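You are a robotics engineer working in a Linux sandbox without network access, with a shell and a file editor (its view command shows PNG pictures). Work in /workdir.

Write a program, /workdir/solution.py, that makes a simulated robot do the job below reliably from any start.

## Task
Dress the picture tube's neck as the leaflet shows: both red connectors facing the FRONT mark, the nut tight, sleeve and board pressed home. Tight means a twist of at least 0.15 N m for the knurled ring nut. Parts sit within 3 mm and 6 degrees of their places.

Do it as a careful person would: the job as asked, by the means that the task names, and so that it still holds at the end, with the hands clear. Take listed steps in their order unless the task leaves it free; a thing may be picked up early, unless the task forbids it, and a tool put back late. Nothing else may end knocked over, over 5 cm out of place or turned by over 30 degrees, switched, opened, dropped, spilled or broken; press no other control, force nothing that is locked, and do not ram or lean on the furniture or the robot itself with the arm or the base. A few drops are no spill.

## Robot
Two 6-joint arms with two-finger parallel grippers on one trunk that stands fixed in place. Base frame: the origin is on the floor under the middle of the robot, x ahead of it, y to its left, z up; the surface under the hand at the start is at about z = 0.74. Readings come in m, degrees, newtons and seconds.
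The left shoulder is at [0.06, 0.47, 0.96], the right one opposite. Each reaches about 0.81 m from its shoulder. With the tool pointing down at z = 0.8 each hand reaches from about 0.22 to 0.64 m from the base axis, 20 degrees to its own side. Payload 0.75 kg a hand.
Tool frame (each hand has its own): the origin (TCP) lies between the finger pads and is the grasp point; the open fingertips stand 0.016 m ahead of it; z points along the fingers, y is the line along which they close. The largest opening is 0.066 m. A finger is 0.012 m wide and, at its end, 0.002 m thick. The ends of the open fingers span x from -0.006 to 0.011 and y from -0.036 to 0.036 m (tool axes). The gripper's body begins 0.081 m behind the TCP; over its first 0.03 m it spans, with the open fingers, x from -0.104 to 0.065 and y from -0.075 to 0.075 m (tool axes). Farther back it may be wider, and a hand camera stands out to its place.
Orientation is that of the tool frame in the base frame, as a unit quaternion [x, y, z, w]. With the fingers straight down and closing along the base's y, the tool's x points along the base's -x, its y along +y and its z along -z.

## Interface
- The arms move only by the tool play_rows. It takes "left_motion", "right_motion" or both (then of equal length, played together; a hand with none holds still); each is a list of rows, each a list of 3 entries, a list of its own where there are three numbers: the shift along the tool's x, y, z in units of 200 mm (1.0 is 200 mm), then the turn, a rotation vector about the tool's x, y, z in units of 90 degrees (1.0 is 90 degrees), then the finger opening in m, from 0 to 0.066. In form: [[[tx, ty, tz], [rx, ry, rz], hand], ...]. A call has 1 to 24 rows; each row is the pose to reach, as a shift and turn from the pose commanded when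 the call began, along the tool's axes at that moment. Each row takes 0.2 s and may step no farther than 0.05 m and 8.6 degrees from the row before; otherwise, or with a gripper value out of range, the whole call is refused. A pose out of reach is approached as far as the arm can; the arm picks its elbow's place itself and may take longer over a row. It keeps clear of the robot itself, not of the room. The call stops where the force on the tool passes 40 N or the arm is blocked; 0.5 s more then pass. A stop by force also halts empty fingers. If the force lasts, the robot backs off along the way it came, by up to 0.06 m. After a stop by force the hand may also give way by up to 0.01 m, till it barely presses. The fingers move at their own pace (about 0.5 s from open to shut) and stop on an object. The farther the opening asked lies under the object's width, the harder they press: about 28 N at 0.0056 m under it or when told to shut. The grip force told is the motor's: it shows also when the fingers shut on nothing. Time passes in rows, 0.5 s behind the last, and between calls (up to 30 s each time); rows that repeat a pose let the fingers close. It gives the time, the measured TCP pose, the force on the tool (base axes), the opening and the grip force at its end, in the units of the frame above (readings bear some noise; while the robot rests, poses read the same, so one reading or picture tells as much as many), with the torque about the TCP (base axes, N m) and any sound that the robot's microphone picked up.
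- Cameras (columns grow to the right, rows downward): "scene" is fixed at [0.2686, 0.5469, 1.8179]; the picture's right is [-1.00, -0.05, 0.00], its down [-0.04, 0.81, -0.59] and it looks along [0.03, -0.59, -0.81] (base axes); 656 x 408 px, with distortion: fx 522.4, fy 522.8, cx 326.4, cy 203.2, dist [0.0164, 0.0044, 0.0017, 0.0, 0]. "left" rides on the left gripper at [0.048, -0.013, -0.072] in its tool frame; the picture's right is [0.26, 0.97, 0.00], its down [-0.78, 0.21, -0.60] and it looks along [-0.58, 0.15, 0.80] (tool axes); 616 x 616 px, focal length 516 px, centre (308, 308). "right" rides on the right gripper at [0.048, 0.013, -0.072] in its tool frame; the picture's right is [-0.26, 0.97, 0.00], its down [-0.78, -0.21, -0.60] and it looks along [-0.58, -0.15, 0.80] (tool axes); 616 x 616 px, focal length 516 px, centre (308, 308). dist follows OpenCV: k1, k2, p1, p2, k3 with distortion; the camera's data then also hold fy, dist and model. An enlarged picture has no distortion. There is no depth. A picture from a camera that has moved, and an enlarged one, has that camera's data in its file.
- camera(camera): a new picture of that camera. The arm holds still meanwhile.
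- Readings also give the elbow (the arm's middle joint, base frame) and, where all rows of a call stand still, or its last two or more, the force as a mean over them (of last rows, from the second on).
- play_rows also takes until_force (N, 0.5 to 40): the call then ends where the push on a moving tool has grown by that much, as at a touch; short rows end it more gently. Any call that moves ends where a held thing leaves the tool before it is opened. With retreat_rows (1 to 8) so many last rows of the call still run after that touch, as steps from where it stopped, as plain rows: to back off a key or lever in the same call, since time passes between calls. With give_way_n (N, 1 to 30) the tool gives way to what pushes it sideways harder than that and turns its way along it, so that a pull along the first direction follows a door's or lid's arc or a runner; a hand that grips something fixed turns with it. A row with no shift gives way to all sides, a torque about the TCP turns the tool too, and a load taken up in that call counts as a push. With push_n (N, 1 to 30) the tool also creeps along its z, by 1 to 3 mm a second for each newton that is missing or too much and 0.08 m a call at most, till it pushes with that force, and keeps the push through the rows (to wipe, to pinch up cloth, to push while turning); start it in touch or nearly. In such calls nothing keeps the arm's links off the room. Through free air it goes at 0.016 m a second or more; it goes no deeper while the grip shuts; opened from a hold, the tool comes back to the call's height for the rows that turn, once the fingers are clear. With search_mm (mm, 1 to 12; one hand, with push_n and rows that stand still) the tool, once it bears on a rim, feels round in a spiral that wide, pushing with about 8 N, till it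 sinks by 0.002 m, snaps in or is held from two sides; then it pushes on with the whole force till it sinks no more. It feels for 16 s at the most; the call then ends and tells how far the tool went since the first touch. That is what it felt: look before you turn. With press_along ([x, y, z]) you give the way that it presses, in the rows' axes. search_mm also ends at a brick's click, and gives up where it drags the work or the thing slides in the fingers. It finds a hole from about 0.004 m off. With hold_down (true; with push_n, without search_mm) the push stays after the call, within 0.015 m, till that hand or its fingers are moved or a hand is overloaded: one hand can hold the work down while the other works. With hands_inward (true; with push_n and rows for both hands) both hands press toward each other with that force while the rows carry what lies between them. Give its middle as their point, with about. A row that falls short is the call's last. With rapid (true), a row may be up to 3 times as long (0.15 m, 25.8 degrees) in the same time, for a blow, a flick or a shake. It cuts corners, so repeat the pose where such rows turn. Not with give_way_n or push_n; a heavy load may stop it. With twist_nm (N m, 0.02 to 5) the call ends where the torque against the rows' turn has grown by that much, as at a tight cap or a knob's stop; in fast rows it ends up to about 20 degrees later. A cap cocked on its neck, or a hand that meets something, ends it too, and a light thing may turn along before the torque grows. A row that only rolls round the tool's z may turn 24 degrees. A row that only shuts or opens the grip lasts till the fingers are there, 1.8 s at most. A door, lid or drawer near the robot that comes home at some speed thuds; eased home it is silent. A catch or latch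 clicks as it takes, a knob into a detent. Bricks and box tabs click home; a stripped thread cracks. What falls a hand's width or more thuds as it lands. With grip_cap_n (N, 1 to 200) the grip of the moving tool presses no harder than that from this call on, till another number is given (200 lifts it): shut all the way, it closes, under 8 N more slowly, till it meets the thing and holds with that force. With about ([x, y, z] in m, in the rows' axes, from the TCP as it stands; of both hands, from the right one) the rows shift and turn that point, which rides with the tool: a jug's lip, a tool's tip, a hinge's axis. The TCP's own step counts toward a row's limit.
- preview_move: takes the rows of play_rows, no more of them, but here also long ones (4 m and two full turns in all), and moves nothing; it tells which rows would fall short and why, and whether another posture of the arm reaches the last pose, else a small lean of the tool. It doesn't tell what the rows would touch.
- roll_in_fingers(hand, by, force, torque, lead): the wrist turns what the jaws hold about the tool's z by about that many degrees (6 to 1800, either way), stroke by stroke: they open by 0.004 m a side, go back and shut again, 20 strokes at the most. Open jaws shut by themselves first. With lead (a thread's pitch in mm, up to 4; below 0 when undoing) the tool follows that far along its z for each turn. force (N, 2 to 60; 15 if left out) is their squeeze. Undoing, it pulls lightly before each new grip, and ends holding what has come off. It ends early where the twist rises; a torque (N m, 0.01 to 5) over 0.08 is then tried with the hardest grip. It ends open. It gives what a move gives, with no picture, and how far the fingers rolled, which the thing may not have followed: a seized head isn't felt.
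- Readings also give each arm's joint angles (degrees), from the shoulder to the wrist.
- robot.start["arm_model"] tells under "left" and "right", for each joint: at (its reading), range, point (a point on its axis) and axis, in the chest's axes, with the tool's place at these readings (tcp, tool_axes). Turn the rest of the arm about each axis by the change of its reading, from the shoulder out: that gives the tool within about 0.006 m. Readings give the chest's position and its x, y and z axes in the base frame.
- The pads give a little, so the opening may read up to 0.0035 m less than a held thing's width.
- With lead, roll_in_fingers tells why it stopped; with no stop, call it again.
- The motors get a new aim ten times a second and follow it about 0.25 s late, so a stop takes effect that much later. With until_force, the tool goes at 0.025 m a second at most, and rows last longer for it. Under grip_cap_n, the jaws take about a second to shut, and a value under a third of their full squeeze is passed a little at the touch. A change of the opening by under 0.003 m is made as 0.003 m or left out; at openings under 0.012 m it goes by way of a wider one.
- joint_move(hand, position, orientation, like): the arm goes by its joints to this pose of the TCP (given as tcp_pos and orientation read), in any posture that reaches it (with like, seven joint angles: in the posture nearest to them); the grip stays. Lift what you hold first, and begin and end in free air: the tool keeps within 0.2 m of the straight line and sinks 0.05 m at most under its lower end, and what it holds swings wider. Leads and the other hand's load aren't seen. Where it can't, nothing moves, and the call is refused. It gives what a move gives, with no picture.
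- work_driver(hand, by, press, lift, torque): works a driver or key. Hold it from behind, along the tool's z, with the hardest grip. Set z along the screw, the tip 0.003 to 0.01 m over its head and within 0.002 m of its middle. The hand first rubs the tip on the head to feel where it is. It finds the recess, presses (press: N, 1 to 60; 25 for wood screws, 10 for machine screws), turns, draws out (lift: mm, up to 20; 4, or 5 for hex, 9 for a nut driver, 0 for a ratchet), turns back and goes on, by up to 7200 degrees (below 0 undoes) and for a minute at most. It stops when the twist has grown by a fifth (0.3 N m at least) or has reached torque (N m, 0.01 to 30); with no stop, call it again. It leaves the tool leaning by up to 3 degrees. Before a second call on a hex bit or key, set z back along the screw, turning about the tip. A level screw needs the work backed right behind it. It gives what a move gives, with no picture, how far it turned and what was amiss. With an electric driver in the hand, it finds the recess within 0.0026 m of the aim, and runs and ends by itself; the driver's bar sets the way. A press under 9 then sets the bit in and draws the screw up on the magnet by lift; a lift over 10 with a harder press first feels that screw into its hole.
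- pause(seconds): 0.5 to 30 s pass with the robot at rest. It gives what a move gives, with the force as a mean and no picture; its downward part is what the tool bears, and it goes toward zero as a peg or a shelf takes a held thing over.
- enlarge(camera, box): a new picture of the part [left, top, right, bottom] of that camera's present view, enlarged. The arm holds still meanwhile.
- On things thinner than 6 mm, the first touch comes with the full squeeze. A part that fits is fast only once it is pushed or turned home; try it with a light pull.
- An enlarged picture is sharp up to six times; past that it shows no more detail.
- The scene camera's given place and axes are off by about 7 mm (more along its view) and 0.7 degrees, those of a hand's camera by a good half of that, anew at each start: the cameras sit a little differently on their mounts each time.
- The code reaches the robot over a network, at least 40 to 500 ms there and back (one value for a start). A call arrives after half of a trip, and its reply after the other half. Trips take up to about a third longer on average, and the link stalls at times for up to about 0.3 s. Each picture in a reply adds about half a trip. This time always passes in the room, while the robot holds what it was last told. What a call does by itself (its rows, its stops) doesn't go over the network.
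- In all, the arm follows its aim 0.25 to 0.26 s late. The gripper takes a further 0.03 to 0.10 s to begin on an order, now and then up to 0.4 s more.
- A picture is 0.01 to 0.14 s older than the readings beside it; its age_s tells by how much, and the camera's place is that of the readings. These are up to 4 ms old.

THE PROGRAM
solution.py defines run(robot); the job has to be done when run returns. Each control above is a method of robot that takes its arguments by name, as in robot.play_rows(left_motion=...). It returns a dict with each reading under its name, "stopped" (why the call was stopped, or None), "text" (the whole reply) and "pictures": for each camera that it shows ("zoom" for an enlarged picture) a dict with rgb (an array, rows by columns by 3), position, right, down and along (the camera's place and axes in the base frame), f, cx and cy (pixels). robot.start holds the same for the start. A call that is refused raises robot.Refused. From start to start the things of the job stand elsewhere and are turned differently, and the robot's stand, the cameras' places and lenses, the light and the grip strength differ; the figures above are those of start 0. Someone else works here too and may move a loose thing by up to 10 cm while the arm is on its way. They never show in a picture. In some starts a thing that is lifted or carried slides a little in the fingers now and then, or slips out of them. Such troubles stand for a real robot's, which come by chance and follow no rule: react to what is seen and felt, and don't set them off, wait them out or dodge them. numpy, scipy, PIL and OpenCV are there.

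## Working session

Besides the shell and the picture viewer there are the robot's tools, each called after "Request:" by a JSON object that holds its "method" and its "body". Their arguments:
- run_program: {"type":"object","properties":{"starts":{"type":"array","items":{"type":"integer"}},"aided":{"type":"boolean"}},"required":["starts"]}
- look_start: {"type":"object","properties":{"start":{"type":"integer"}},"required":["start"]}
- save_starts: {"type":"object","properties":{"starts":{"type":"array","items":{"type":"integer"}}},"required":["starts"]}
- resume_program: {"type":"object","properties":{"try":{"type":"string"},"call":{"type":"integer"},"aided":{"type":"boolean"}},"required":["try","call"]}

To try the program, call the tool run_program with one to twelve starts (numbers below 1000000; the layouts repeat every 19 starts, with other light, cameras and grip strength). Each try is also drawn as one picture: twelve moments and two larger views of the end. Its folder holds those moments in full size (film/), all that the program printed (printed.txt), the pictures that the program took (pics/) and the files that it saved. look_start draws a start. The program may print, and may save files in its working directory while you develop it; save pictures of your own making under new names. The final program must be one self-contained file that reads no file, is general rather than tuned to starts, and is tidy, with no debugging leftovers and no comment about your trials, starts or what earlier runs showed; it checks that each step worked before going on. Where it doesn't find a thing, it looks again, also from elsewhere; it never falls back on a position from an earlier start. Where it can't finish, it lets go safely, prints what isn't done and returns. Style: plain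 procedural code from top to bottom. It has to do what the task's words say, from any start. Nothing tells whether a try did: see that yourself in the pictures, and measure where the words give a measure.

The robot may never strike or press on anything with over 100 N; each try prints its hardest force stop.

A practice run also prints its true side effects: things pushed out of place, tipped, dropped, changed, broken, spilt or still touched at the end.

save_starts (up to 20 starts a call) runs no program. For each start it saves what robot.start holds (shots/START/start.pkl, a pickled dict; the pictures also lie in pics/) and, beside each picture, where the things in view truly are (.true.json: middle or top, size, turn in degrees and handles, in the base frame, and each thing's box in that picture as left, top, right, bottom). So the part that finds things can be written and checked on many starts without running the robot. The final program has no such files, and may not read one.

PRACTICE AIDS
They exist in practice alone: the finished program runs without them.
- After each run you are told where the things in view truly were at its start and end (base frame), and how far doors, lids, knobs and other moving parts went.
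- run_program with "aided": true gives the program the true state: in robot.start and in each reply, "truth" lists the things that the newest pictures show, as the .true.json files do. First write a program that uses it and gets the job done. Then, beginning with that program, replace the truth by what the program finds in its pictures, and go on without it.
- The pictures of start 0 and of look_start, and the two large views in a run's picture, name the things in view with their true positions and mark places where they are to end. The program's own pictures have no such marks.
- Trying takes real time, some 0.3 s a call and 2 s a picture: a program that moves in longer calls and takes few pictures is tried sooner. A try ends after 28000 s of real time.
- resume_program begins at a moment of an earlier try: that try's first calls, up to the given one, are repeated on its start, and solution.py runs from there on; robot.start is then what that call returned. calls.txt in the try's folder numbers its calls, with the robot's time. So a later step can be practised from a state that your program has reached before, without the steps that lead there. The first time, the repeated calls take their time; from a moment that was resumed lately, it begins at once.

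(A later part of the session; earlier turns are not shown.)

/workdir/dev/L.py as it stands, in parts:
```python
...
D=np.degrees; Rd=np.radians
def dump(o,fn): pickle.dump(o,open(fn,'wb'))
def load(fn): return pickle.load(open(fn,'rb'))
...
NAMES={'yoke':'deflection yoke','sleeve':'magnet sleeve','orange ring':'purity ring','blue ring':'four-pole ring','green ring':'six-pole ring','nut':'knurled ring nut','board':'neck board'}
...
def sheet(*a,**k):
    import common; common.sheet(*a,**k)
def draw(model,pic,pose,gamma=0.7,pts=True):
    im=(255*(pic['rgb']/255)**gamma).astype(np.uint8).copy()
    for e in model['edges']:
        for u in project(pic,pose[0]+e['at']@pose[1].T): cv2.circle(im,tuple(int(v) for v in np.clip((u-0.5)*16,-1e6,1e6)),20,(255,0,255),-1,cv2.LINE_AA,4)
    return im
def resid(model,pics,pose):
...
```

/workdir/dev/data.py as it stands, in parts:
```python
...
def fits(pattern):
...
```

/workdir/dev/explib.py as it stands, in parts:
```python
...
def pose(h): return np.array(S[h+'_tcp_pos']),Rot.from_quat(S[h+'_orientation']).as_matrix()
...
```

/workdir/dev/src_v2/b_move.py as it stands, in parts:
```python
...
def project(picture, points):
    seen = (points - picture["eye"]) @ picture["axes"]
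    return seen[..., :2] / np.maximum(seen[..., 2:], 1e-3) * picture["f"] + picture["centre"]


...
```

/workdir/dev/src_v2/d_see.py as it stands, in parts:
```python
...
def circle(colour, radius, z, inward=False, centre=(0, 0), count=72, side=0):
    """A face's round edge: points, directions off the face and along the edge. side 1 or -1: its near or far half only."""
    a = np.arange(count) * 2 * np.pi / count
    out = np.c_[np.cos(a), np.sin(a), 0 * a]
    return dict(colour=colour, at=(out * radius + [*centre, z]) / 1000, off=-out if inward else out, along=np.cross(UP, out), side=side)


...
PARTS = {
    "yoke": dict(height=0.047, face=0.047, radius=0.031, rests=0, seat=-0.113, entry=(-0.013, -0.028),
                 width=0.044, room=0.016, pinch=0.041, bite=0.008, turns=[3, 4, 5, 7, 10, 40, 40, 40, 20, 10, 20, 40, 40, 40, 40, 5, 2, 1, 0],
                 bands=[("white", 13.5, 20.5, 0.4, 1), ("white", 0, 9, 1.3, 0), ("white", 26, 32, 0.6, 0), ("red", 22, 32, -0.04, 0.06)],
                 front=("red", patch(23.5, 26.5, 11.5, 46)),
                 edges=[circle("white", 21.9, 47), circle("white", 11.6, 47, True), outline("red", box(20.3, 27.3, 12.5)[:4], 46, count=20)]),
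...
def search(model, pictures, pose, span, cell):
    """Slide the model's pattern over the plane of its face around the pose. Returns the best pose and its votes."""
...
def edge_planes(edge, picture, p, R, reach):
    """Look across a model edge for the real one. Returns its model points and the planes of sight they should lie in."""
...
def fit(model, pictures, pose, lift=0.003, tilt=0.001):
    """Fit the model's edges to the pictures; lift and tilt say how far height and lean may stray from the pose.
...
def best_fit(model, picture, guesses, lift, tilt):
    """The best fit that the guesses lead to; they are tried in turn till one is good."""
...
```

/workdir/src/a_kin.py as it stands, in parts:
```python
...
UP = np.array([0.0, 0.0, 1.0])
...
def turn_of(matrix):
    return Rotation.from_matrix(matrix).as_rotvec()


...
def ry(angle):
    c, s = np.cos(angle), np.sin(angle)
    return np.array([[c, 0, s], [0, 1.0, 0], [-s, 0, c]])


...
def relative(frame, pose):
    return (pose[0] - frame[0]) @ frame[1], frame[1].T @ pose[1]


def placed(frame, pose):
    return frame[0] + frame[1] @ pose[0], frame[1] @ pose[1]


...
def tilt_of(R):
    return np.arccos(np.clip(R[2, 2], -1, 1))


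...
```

```bash
cd /workdir; head -5 runs/038_start56/calls.txt; awk '$2>1690 && $2<1740' runs/038_start56/calls.txt | cut -c1-200| head -40; cat > dev/z1.py <<'E'
import sys; sys.path.insert(0,'/workdir/dev')
from L import *
F=load('runs/038_start56/fits.pkl'); A,W=load('runs/038_start56/ck_nut.pkl'); cap=W['tube'][0]
ims=[]
for i in (77,78,79,80,81,84):
    n,p,q=F[i]; t=[t for t in p['truth'] if t['name']=='neck board']
    print(i,(p['tool'][0]-cap)*1000,'lean',D(np.arccos(-p['tool'][1][2,2])),'joints',D(p['joints']).round(1),'part',(q[0]-cap)*1000,D(tilt_of(q[1])),t and (t[0]['centre'],t[0]['tilt']))
    ims.append(draw(PARTS[n],p,q))
sheet(ims,'pics/a.png',3,0.7)
E
python3 dev/z1.py
```

```text
1 3.2 s play_rows
2 5.5 s play_rows
3 7.5 s play_rows
4 7.5 s camera
5 10.5 s play_rows
1070 1691.4 s play_rows
1071 1696.7 s play_rows
1072 1698.3 s play_rows
1073 1698.3 s enlarge
1074 1703.8 s play_rows
1075 1705.7 s play_rows
1076 1706.7 s play_rows
1077 1707.7 s play_rows
1078 1708.6 s play_rows
1079 1709.5 s play_rows
1080 1710.9 s play_rows
1081 1711.7 s play_rows
1082 1713.0 s play_rows
1083 1715.4 s play_rows
1084 1719.4 s play_rows
1085 1719.4 s enlarge
1086 1722.3 s play_rows
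1087 1722.3 s enlarge
1088 1724.2 s play_rows
1089 1725.2 s play_rows
1090 1726.1 s play_rows
1091 1727.1 s play_rows
1092 1728.4 s play_rows
1093 1728.5 s enlarge
1094 1729.4 s play_rows
1095 1730.7 s play_rows
1096 1730.8 s enlarge
1097 1733.2 s play_rows
1098 1738.7 s play_rows
77 [ -45.4975  174.1728 -167.5863] lean 21.489549913461875 joints [-40.6  53.1  74.4 -12.   69.  147.2] part [ -47.8659  174.4251 -204.3988] 1.7722867747767304 ([0.359, 0.164, 0.754], 0)
78 [ -45.6173  173.5779 -130.8459] lean 21.338313724741578 joints [-40.7  49.   73.8 -11.5  73.4 145.9] part [ -47.7869  173.9356 -167.5838] 1.9904706156175587 ([0.359, 0.163, 0.791], 0)
79 [-3.8576  0.833  56.8093] lean 23.115101029488315 joints [-62.4  55.2  25.4  22.5  86.9 -59.6] part [ 2.2269  0.6786 24.62  ] 12.085274900746224 ([0.408, -0.01, 0.98], 2)
80 [ 0.1029  3.7652 38.9987] lean 11.185164915807984 joints [-58.3  67.2   3.4  11.7 101.6 -54.9] part [-0.4684  3.2447  7.0062] 1.4141149660052468 ([0.407, -0.006, 0.961], 9)
81 [-4.2511  8.264  35.4797] lean 9.115556124576264 joints [-58.   65.8   6.7  10.3 101.6 -55.2] part [-3.7425  8.5341  0.2105] 0.7564820580939473 ([0.404, -0.001, 0.96], 1)
84 [-12.6336  16.46    55.0261] lean 7.904407343249796 joints [-57.7  60.2  13.5   8.7 100.2 -54.6] part [-12.2542  16.3734  21.3013] 1.3966502543509747 ([0.396, 0.006, 0.98], 1)
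```

View /workdir/pics/a.png

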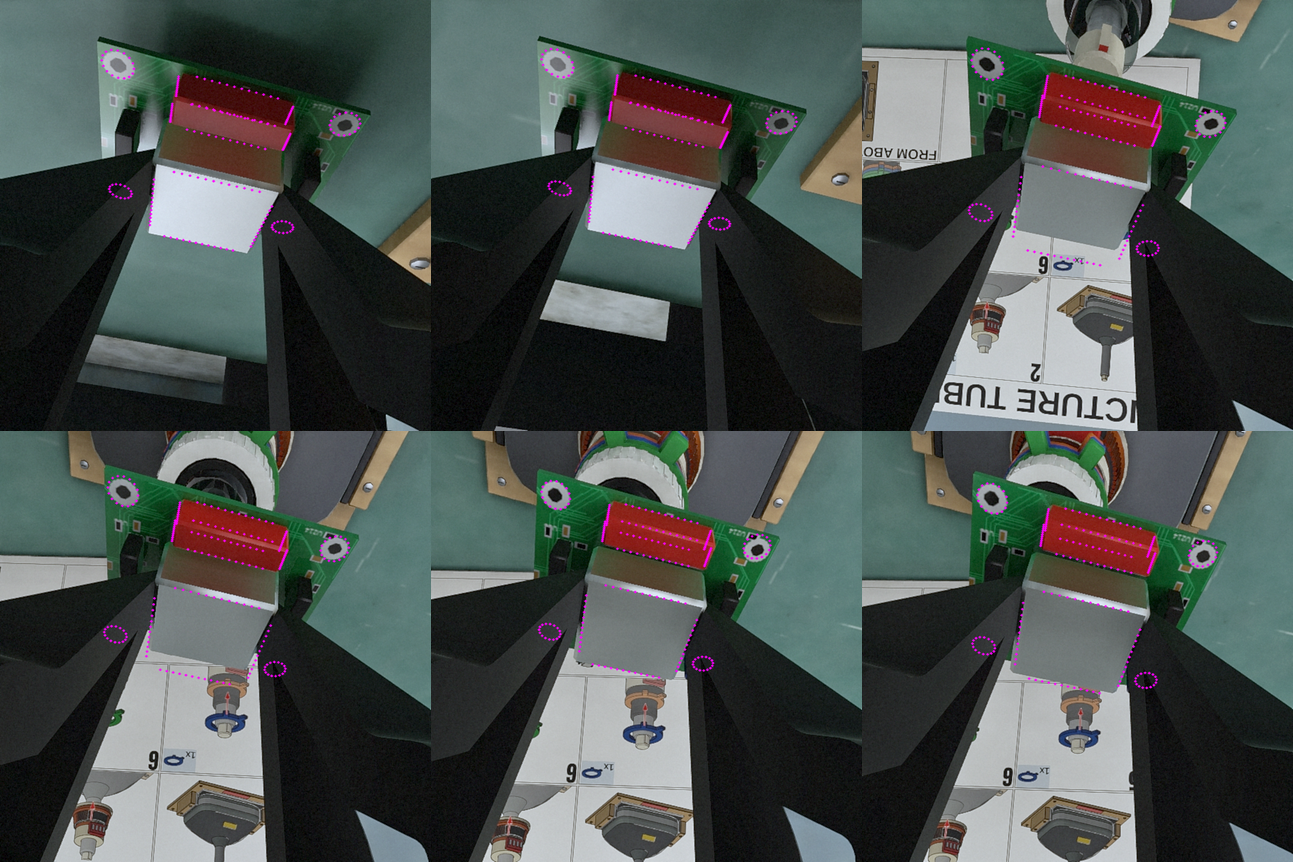

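```bash
cd /workdir; cat > dev/z2.py <<'E'
import sys; sys.path.insert(0,'/workdir/dev')
from L import *
import glob,os
for f in sorted(glob.glob('runs/03[2-8]_*/fits.pkl')):
    F=load(f); out={}
    for i,(n,p,q) in enumerate(F):
        if p.get('by')!='inspect_held' or not p.get('truth'): continue
        t=[t for t in p['truth'] if t['name']==NAMES[n]]
        if not t: continue
        tl=t[0]['tilt']; tl=min(tl,180-tl)
        e=D(tilt_of(q[1]))-tl
        if abs(e)>3.5: out.setdefault(n,[]).append('#%d:%.0f/%.0f'%(i,D(tilt_of(q[1])),tl))
    print(f[5:-9],len(F),{k:' '.join(v[:6]) for k,v in out.items()})
E
python3 dev/z2.py; nproc; free -g; df -h /workdir
```

```text
032_start40 49 {}
032_start41 48 {}
032_start42 55 {}
032_start43 11 {}
032_start44 55 {}
032_start45 49 {'sleeve': '#10:9/0'}
032_start46 48 {'sleeve': '#9:4/0 #10:0/4', 'board': '#44:5/0 #45:5/0'}
032_start47 39 {}
032_start48 44 {}
032_start49 27 {'sleeve': '#20:5/0'}
032_start51 57 {'board': '#52:5/1 #53:5/0 #54:1/5 #55:1/5'}
032_start56 48 {'board': '#45:4/0'}
033_start41 7 {}
034_start23 62 {'board': '#52:4/0'}
034_start26 73 {'sleeve': '#15:7/1', 'orange ring': '#20:8/0', 'green ring': '#45:6/0'}
034_start41 54 {}
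034_start42 46 {}
034_start43 49 {}
034_start44 44 {}
034_start45 62 {}
034_start46 59 {'sleeve': '#11:6/0 #12:1/6', 'board': '#50:5/0'}
034_start47 57 {'sleeve': '#10:7/0 #11:3/7', 'board': '#49:4/0 #50:4/0 #51:3/7'}
034_start48 54 {}
034_start49 76 {'yoke': '#9:7/1 #10:12/3 #11:5/15 #12:5/18 #13:4/22'}
034_start56 95 {}
035_start23 9 {}
036_start23 7 {}
037_start1 0 {}
037_start11 0 {}
037_start13 0 {}
037_start16 0 {}
037_start2 0 {}
037_start4 0 {}
037_start6 0 {}
037_start9 0 {}
038_start42 71 {'yoke': '#2:5/0 #3:5/0'}
038_start44 68 {'orange ring': '#28:31/24'}
038_start49 61 {'sleeve': '#14:4/0 #16:4/0'}
038_start50 62 {}
038_start52 69 {}
038_start53 41 {}
038_start54 69 {'green ring': '#45:7/0'}
038_start56 131 {'orange ring': '#20:32/24 #31:8/0', 'board': '#79:12/2 #80:1/9 #93:11/2 #94:1/10 #95:1/11 #107:11/1'}
2
               total        used        free      shared  buff/cache   available
Mem:               3           0           1           0           2           3
Swap:              0           0           0
Filesystem      Size  Used Avail Use% Mounted on
/dev/vda        252G   16G   66G  20% /
```

```bash
cd /workdir; cat > dev/z3.py <<'E'
import sys; sys.path.insert(0,'/workdir/dev')
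from L import *
import glob,os
# collect held pictures with the prior that the run had
S=[]
for f in sorted(glob.glob('runs/03[2-8]_*/fits.pkl')):
    F=load(f); seq=None
    for i,(n,p,q) in enumerate(F):
        by=p.get('by')
        if by in('inspect','look_at_neck'): seq=dict(run=f[5:-9],name=n,pose=q,by=by,pics=[]); S.append(seq)
        elif by=='inspect_held' and seq and seq['name']==n and p.get('truth'):
            t=[t for t in p['truth'] if t['name']==NAMES[n]]
            p=dict(p); p['rgb']=cv2.imencode('.png',p['rgb'])[1]; p['truth']=t[0] if t else None; p['i']=i; p['old']=q
            seq['pics'].append(p)
S=[s for s in S if s['pics']]
dump(S,'dev/held.pkl'); print(len(S),sum(len(s['pics']) for s in S)); print(S[0]['pics'][0]['truth'],S[0]['pics'][0]['old'])
import collections; print(collections.Counter(s['name'] for s in S))
E
python3 dev/z3.py; ls -la dev/held.pkl
```

```text
249 865
{'name': 'deflection yoke', 'centre': [0.53, -0.083, 0.764], 'size': [0.062, 0.062, 0.047], 'yaw': 114.0, 'tilt': 0, 'foot_top_z': [0.741, 0.788]} (array([ 0.5294, -0.0825,  0.7404]), array([[ 0.9074, -0.4204,  0.001 ],
       [ 0.4204,  0.9074,  0.0027],
       [-0.0021, -0.0021,  1.    ]]))
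Counter({'yoke': 48, 'orange ring': 42, 'board': 40, 'sleeve': 36, 'green ring': 29, 'blue ring': 27, 'nut': 27})
-rw-r--r-- 1 agent agent 410807918 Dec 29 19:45 dev/held.pkl
```

```bash
cd /workdir; cat > dev/z4.py <<'E'
import sys; sys.path.insert(0,'/workdir/dev')
from L import *
S=load('dev/held.pkl'); rows=[]; t0=time.time()
for s in S[int(sys.argv[1])::2]:
    model=PARTS[s['name']]; held=relative(s['pics'][0]['tool'],s['pose'])
    for k,p in enumerate(s['pics']):
        p=dict(p); p['rgb']=cv2.imdecode(p['rgb'],1); t=p['truth']
        if not t: continue
        tl=min(t['tilt'],180-t['tilt'])
        guesses=[placed(p['tool'], placed(((UP - ry(w)[:, 2]) * 0.008, ry(w)), held)) for w in Rd([0, 8, -8, 16, -16])]
        a=best_fit(model,p,[guesses[0],search(model,[p],guesses[0],0.01,0.0007)[0]],0.004,0.004)
        b=best_fit(model,p,itertools.chain(guesses[:1],(search(model,[p],g,0.01,0.0007)[0] for g in guesses)),0.004,0.1)
        ea,eb=[D(tilt_of(f[0][1]))-tl for f in (a,b)]
        sw=D(turn_of(relative(p['tool'],b[0])[1]@held[1].T))
        pick=b if abs(eb)<abs(ea)-1.5 else a
        new=relative(p['tool'],pick[0])
        rows.append((s['run'],s['name'],p['i'],k,tl,ea,eb,a[1],b[1],sw,(new[0]-held[0])*1000))
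        held=new
dump(rows,'dev/rows%s.pkl'%sys.argv[1]); print(time.time()-t0)
E
export OMP_NUM_THREADS=1; python3 dev/z4.py 0 & python3 dev/z4.py 1; wait
cat > dev/z5.py <<'E'
import sys; sys.path.insert(0,'/workdir/dev')
from L import *
R=sorted(load('dev/rows0.pkl')+load('dev/rows1.pkl'),key=lambda r:(r[1],r[0],r[2]))
for n in PARTS:
    r=[x for x in R if x[1]==n]; ea=np.array([x[5] for x in r]); eb=np.array([x[6] for x in r]); d=np.array([x[8]-x[7] for x in r])
    ok=abs(ea)<2.5
    print(n,len(r),'steady err rms %.1f free err rms %.1f'%(np.sqrt((ea[ok]**2).mean()),np.sqrt((eb[ok]**2).mean())),'gain pct',np.percentile(d[ok],[50,90,97,100]).round(2))
    for x in r:
        if abs(x[5])>=2.5 or (x[8]-x[7]>0.06 and abs(x[6])>2.5): print('   ',x[0],x[2],x[3],'true',x[4],'err %.1f %.1f agree %.2f %.2f'%x[5:9],x[9].round(1),x[10].round(1))
E
python3 dev/z5.py
```

```text
96.34972763061523
112.22960662841797
yoke 160 steady err rms 0.4 free err rms 1.2 gain pct [0.   0.06 0.1  0.18]
    034_start44 18 3 true 3 err -2.8 -0.5 agree 0.45 0.54 [0.  2.6 0.9] [ 1.6  0.3 -1.3]
    034_start49 9 2 true 1 err -0.3 5.7 agree 0.23 0.41 [-0.7  6.1  0.3] [12.  -0.4 -8.9]
    034_start49 10 3 true 3 err 2.3 8.9 agree 0.27 0.43 [ 7.9 -4.8  2.3] [-3.4  1.9  2.5]
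    034_start49 11 4 true 15 err -8.1 -13.3 agree 0.30 0.37 [ 4.5 -4.1 -2.5] [ 0.9  0.3 -2. ]
    034_start49 12 5 true 18 err -9.2 -7.4 agree 0.28 0.28 [-2.5  2.1 -2.2] [-0.2  1.4  2.2]
    034_start49 13 6 true 22 err -12.5 -6.6 agree 0.25 0.33 [ 1.  14.  -3.4] [ 10.3  -6.  -12.1]
    034_start49 14 7 true 4 err 6.6 0.4 agree 0.27 0.58 [ 2.8 -7.2 -0.2] [-10.3   0.3   8.9]
sleeve 119 steady err rms 0.4 free err rms 1.9 gain pct [0.   0.03 0.11 0.41]
    032_start45 11 3 true 5 err 5.6 0.2 agree 0.21 0.58 [  0.5 -15.3  -0.1] [-15.5  -2.   14.8]
    034_start26 15 2 true 1 err 0.1 5.7 agree 0.27 0.37 [-0.1 -6.3  0. ] [ 11.5   2.3 -12.3]
    034_start47 10 1 true 0 err 0.1 7.8 agree 0.42 0.51 [-1.6 -7.8 -0.3] [ 0.1 -0.  -0.1]
    034_start47 11 2 true 7 err -0.0 -5.8 agree 0.46 0.53 [-1.5 -5.9 -0.3] [ 0. -0. -0.]
    038_start49 22 3 true 3 err -2.7 -0.3 agree 0.59 0.78 [ 0.3  2.6 -0.1] [ 0.9 -0.1 -0.4]
    038_start49 23 4 true 4 err -3.7 -0.4 agree 0.59 0.77 [ 0.4  3.4 -0.2] [ 1.  -0.2 -0.5]
orange ring 134 steady err rms 0.4 free err rms 1.8 gain pct [0.01 0.07 0.08 0.21]
    034_start45 15 0 true 0 err 0.0 5.3 agree 0.51 0.58 [ 1.3 -5.   1.4] [0.4 0.6 0.1]
    034_start56 20 3 true 16 err -15.6 -0.7 agree 0.30 0.52 [ -0.5 -15.6  -0.1] [-0.3  0.1 -0.5]
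    034_start56 22 0 true 15 err -14.3 -0.7 agree 0.42 0.53 [ -0.9 -15.   -2.8] [ 0.2  0.5 -7.9]
    034_start56 23 1 true 9 err 5.5 -2.5 agree 0.30 0.46 [ 0.7 21.  -0.1] [-0.1 -0.1  0.6]
    038_start44 28 0 true 24 err 0.5 6.7 agree 0.48 0.54 [ 0.9 -6.2  0.1] [-0.  -0.1 -0.1]
    038_start49 32 0 true 26 err 5.0 0.1 agree 0.30 0.47 [-3.2 -5.3  1.6] [-1.9  1.  -0.3]
    038_start49 35 3 true 16 err -14.5 0.4 agree 0.26 0.47 [  0.8 -17.9   0.3] [-0.3  0.1 -0.7]
    038_start56 34 3 true 11 err -10.1 0.5 agree 0.39 0.49 [ -0.  -12.4  -0.2] [-0.3  0.1 -1.4]
blue ring 95 steady err rms 0.4 free err rms 0.8 gain pct [0.03 0.1  0.11 0.17]
    034_start41 25 3 true 11 err -10.4 0.7 agree 0.33 0.52 [  1.9 -12.1   1. ] [-0.3  0.1 -0.5]
    034_start45 31 3 true 5 err -4.2 2.8 agree 0.46 0.55 [-0.5 -8.6 -0.9] [-0.3  0.   2.5]
    034_start46 31 3 true 5 err -4.2 0.7 agree 0.47 0.56 [ 0.4 -6.4  0. ] [-0.2  0.  -0.1]
    034_start56 30 3 true 11 err -9.7 -0.8 agree 0.33 0.76 [ 1.6  8.6 -2. ] [-0.4 -0.   1. ]
green ring 105 steady err rms 0.5 free err rms 1.4 gain pct [0.01 0.07 0.11 0.2 ]
    032_start51 36 4 true 5 err -4.7 -0.9 agree 0.37 0.70 [ 0.  -4.2 -0.2] [-0.3  0.   0.2]
    034_start41 34 5 true 3 err -2.7 0.4 agree 0.45 0.55 [ 0.5 -3.7 -0.1] [ 0.   0.1 -0.3]
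    034_start43 32 3 true 4 err -3.5 1.6 agree 0.39 0.55 [ -0.6  -6.  -10.8] [-0.2  0.   0.5]
    034_start45 38 3 true 7 err -6.5 -0.9 agree 0.37 0.64 [ 0.7  5.7 -1. ] [ 0.  -0.1  0.1]
    038_start56 53 0 true 11 err -0.7 2.6 agree 0.25 0.42 [ 3.5 -2.   1.9] [ 0.2  0.4 -2.8]
nut 83 steady err rms 0.4 free err rms 0.4 gain pct [0.   0.01 0.01 0.08]
board 169 steady err rms 0.7 free err rms 2.3 gain pct [0.03 0.11 0.14 0.18]
    032_start46 44 0 true 0 err 0.1 4.8 agree 0.39 0.45 [ 1.7 -4.4 -1.1] [ 0.3 -1.  -0.8]
    032_start46 45 1 true 0 err 0.1 4.9 agree 0.33 0.46 [ 1.7 -4.6 -0.9] [0.6 0.  0.2]
    032_start48 40 0 true 0 err 0.2 2.6 agree 0.42 0.56 [ 0.7 -2.5 -0.2] [ 0.1 -0.6  0.1]
    032_start48 41 1 true 0 err 0.3 3.1 agree 0.45 0.56 [ 0.6 -2.9 -0.2] [-0. -0.  0.]
    032_start51 52 0 true 1 err -0.9 4.1 agree 0.34 0.45 [ 0.6 -5.  -1.1] [0.5 0.4 0.2]
    032_start51 55 3 true 5 err 0.1 -3.8 agree 0.31 0.44 [ 0.9 -6.2 -1.2] [ 0.1 -0.  -0.2]
    032_start56 45 1 true 0 err 0.3 4.7 agree 0.56 0.62 [-0.8 -4.6  0.2] [ 0.2  0.1 -0.7]
    034_start26 68 2 true 6 err -3.4 -1.9 agree 0.39 0.46 [ 0.9  1.9 -0.6] [ 0.3 -0.5  3.2]
    034_start46 49 0 true 0 err 0.2 4.6 agree 0.38 0.45 [ 0.8 -4.5 -0.9] [-1.8  1.3 -0.1]
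    034_start47 51 2 true 7 err -3.7 -3.9 agree 0.47 0.47 [-0.9 -0.2 -0.6] [1.2 0.2 2.1]
    034_start47 53 4 true 4 err -3.1 -1.7 agree 0.45 0.47 [0.4 1.3 0. ] [-0.1 -0.   0.1]
    034_start49 72 3 true 2 err 2.0 13.2 agree 0.41 0.53 [ -0.4 -11.2  -0.4] [ 0.1  0.2 -0.3]
    034_start49 73 4 true 1 err 2.6 0.1 agree 0.41 0.57 [1.  4.6 0.7] [ 1.6 -0.4  1. ]
    038_start52 60 1 true 3 err -2.7 0.5 agree 0.53 0.62 [1.2 3.6 0.7] [ 1.5 -0.7  1.9]
    038_start56 81 4 true 1 err 11.4 -0.1 agree 0.36 0.59 [ -0.1 -12.   -0.1] [-5.3  0.1 -0.4]
    038_start56 96 5 true 1 err 11.6 1.0 agree 0.36 0.60 [ -0.4 -12.3  -0.2] [-4.3  0.2 -3. ]
    038_start56 110 5 true 24 err -12.0 -11.1 agree 0.34 0.41 [-0.3  0.9  4. ] [-0.6 -0.8 -1.7]
    038_start56 111 6 true 14 err -5.1 -1.3 agree 0.45 0.51 [-0.8  3.8 -2.1] [ 2.6  0.8 -1.3]
    038_start56 112 7 true 5 err 12.1 -0.6 agree 0.31 0.59 [ -1.1 -21.5  -0.9] [-9.   0.4  0.4]
    038_start56 113 8 true 7 err -5.7 -1.0 agree 0.38 0.55 [ 2.2 -6.8  0.4] [-2.7 -0.7 -1.6]
```

```bash
cd /workdir; cat > dev/z6.py <<'E'
import sys; sys.path.insert(0,'/workdir/dev')
from L import *
S=load('dev/held.pkl'); ims=[]
def drawf(model,p,pose,reach=0.0012):
    im=(255*(p['rgb']/255)**0.6).astype(np.uint8).copy()
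    for e in model['edges']:
        lv,n,m=edge_planes(e,p,*pose,reach)
        at=pose[0]+e['at']@pose[1].T
        for u in project(p,at): cv2.circle(im,tuple(int(v) for v in np.clip((u-0.5)*16,-1e6,1e6)),14,(255,0,255),-1,cv2.LINE_AA,4)
        for l,nn,mm in zip(lv,n,m):
            u=project(p,pose[0]+l-nn*mm); cv2.circle(im,tuple(int(v) for v in np.clip((u-0.5)*16,-1e6,1e6)),22,(255,255,0) if abs(mm)<0.0003 else (0,255,255),-1,cv2.LINE_AA,4)
    return im
want=[a.split(':') for a in sys.argv[1:]]
for r,i in want:
  for s in S:
    if s['run']==r and int(i) in [p['i'] for p in s['pics']]:
        model=PARTS[s['name']]; held=relative(s['pics'][0]['tool'],s['pose'])
        for p in s['pics']:
            p=dict(p); p['rgb']=cv2.imdecode(p['rgb'],1)
            a=fit(model,[p],placed(p['tool'],held),0.001,0.002) if p['i']==s['pics'][0]['i'] else (placed(p['tool'],held),0)
            held=relative(p['tool'],a[0])
            if p['i']==int(i): ims.append(drawf(model,p,a[0])); print(r,i,p['truth'],a[0][0],resid(model,[p],a[0])); break
sheet(ims,'pics/a.png',3,0.9)
E
python3 dev/z6.py 038_start56:79 032_start46:44 034_start49:72 034_start49:9 034_start26:15 034_start47:10
```

```text
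038_start56 79 {'name': 'neck board', 'centre': [0.408, -0.01, 0.98], 'size': [0.056, 0.05, 0.028], 'yaw': -90.0, 'tilt': 2, 'foot_top_z': [0.965, 0.994]} [ 0.4089 -0.0106  0.9652] ['ste  0.29(47)', 'red -0.07(36)', 'red  0.02(12)', 'whi   -  ', 'whi   -  ', 'whi -0.07(16)', 'whi  0.07(16)']
032_start46 44 {'name': 'neck board', 'centre': [0.268, -0.014, 0.754], 'size': [0.056, 0.05, 0.028], 'yaw': -101.0, 'tilt': 0, 'foot_top_z': [0.74, 0.768]} [ 0.2678 -0.0141  0.7412] ['ste -0.09(43)', 'red  0.04(24)', 'red   -  ', 'whi -0.14(16)', 'whi   -  ', 'whi -0.02(5)', 'whi   -  ']
034_start49 72 {'name': 'neck board', 'centre': [0.508, -0.059, 0.981], 'size': [0.056, 0.05, 0.028], 'yaw': -90.0, 'tilt': 2, 'foot_top_z': [0.967, 0.996]} [ 0.511  -0.0603  0.9697] ['ste -0.23(27)', 'red  0.23(17)', 'red  1.40(10)', 'whi   -  ', 'whi   -  ', 'whi  0.54(10)', 'whi -0.18(16)']
034_start49 9 {'name': 'deflection yoke', 'centre': [0.509, -0.061, 0.982], 'size': [0.062, 0.062, 0.047], 'yaw': -93.0, 'tilt': 1, 'foot_top_z': [0.958, 1.006]} [ 0.5093 -0.0619  0.9674] ['whi -0.68(20)', 'whi -0.16(14)', 'red   -  ']
034_start26 15 {'name': 'magnet sleeve', 'centre': [0.39, -0.19, 0.987], 'size': [0.042, 0.042, 0.032], 'yaw': -94.0, 'tilt': 1, 'foot_top_z': [0.97, 1.003]} [ 0.3965 -0.1892  0.9733] ['bla -0.13(29)', 'bla -0.26(4)', 'bla   -  ', 'rim   -  ']
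034_start47 10 {'name': 'magnet sleeve', 'centre': [0.548, 0.138, 0.794], 'size': [0.042, 0.042, 0.032], 'yaw': 15.0, 'tilt': 0, 'foot_top_z': [0.778, 0.81]} [0.5492 0.1358 0.7786] ['bla -0.88(21)', 'bla  0.04(15)', 'bla  0.06(31)', 'rim  0.01(39)']
```

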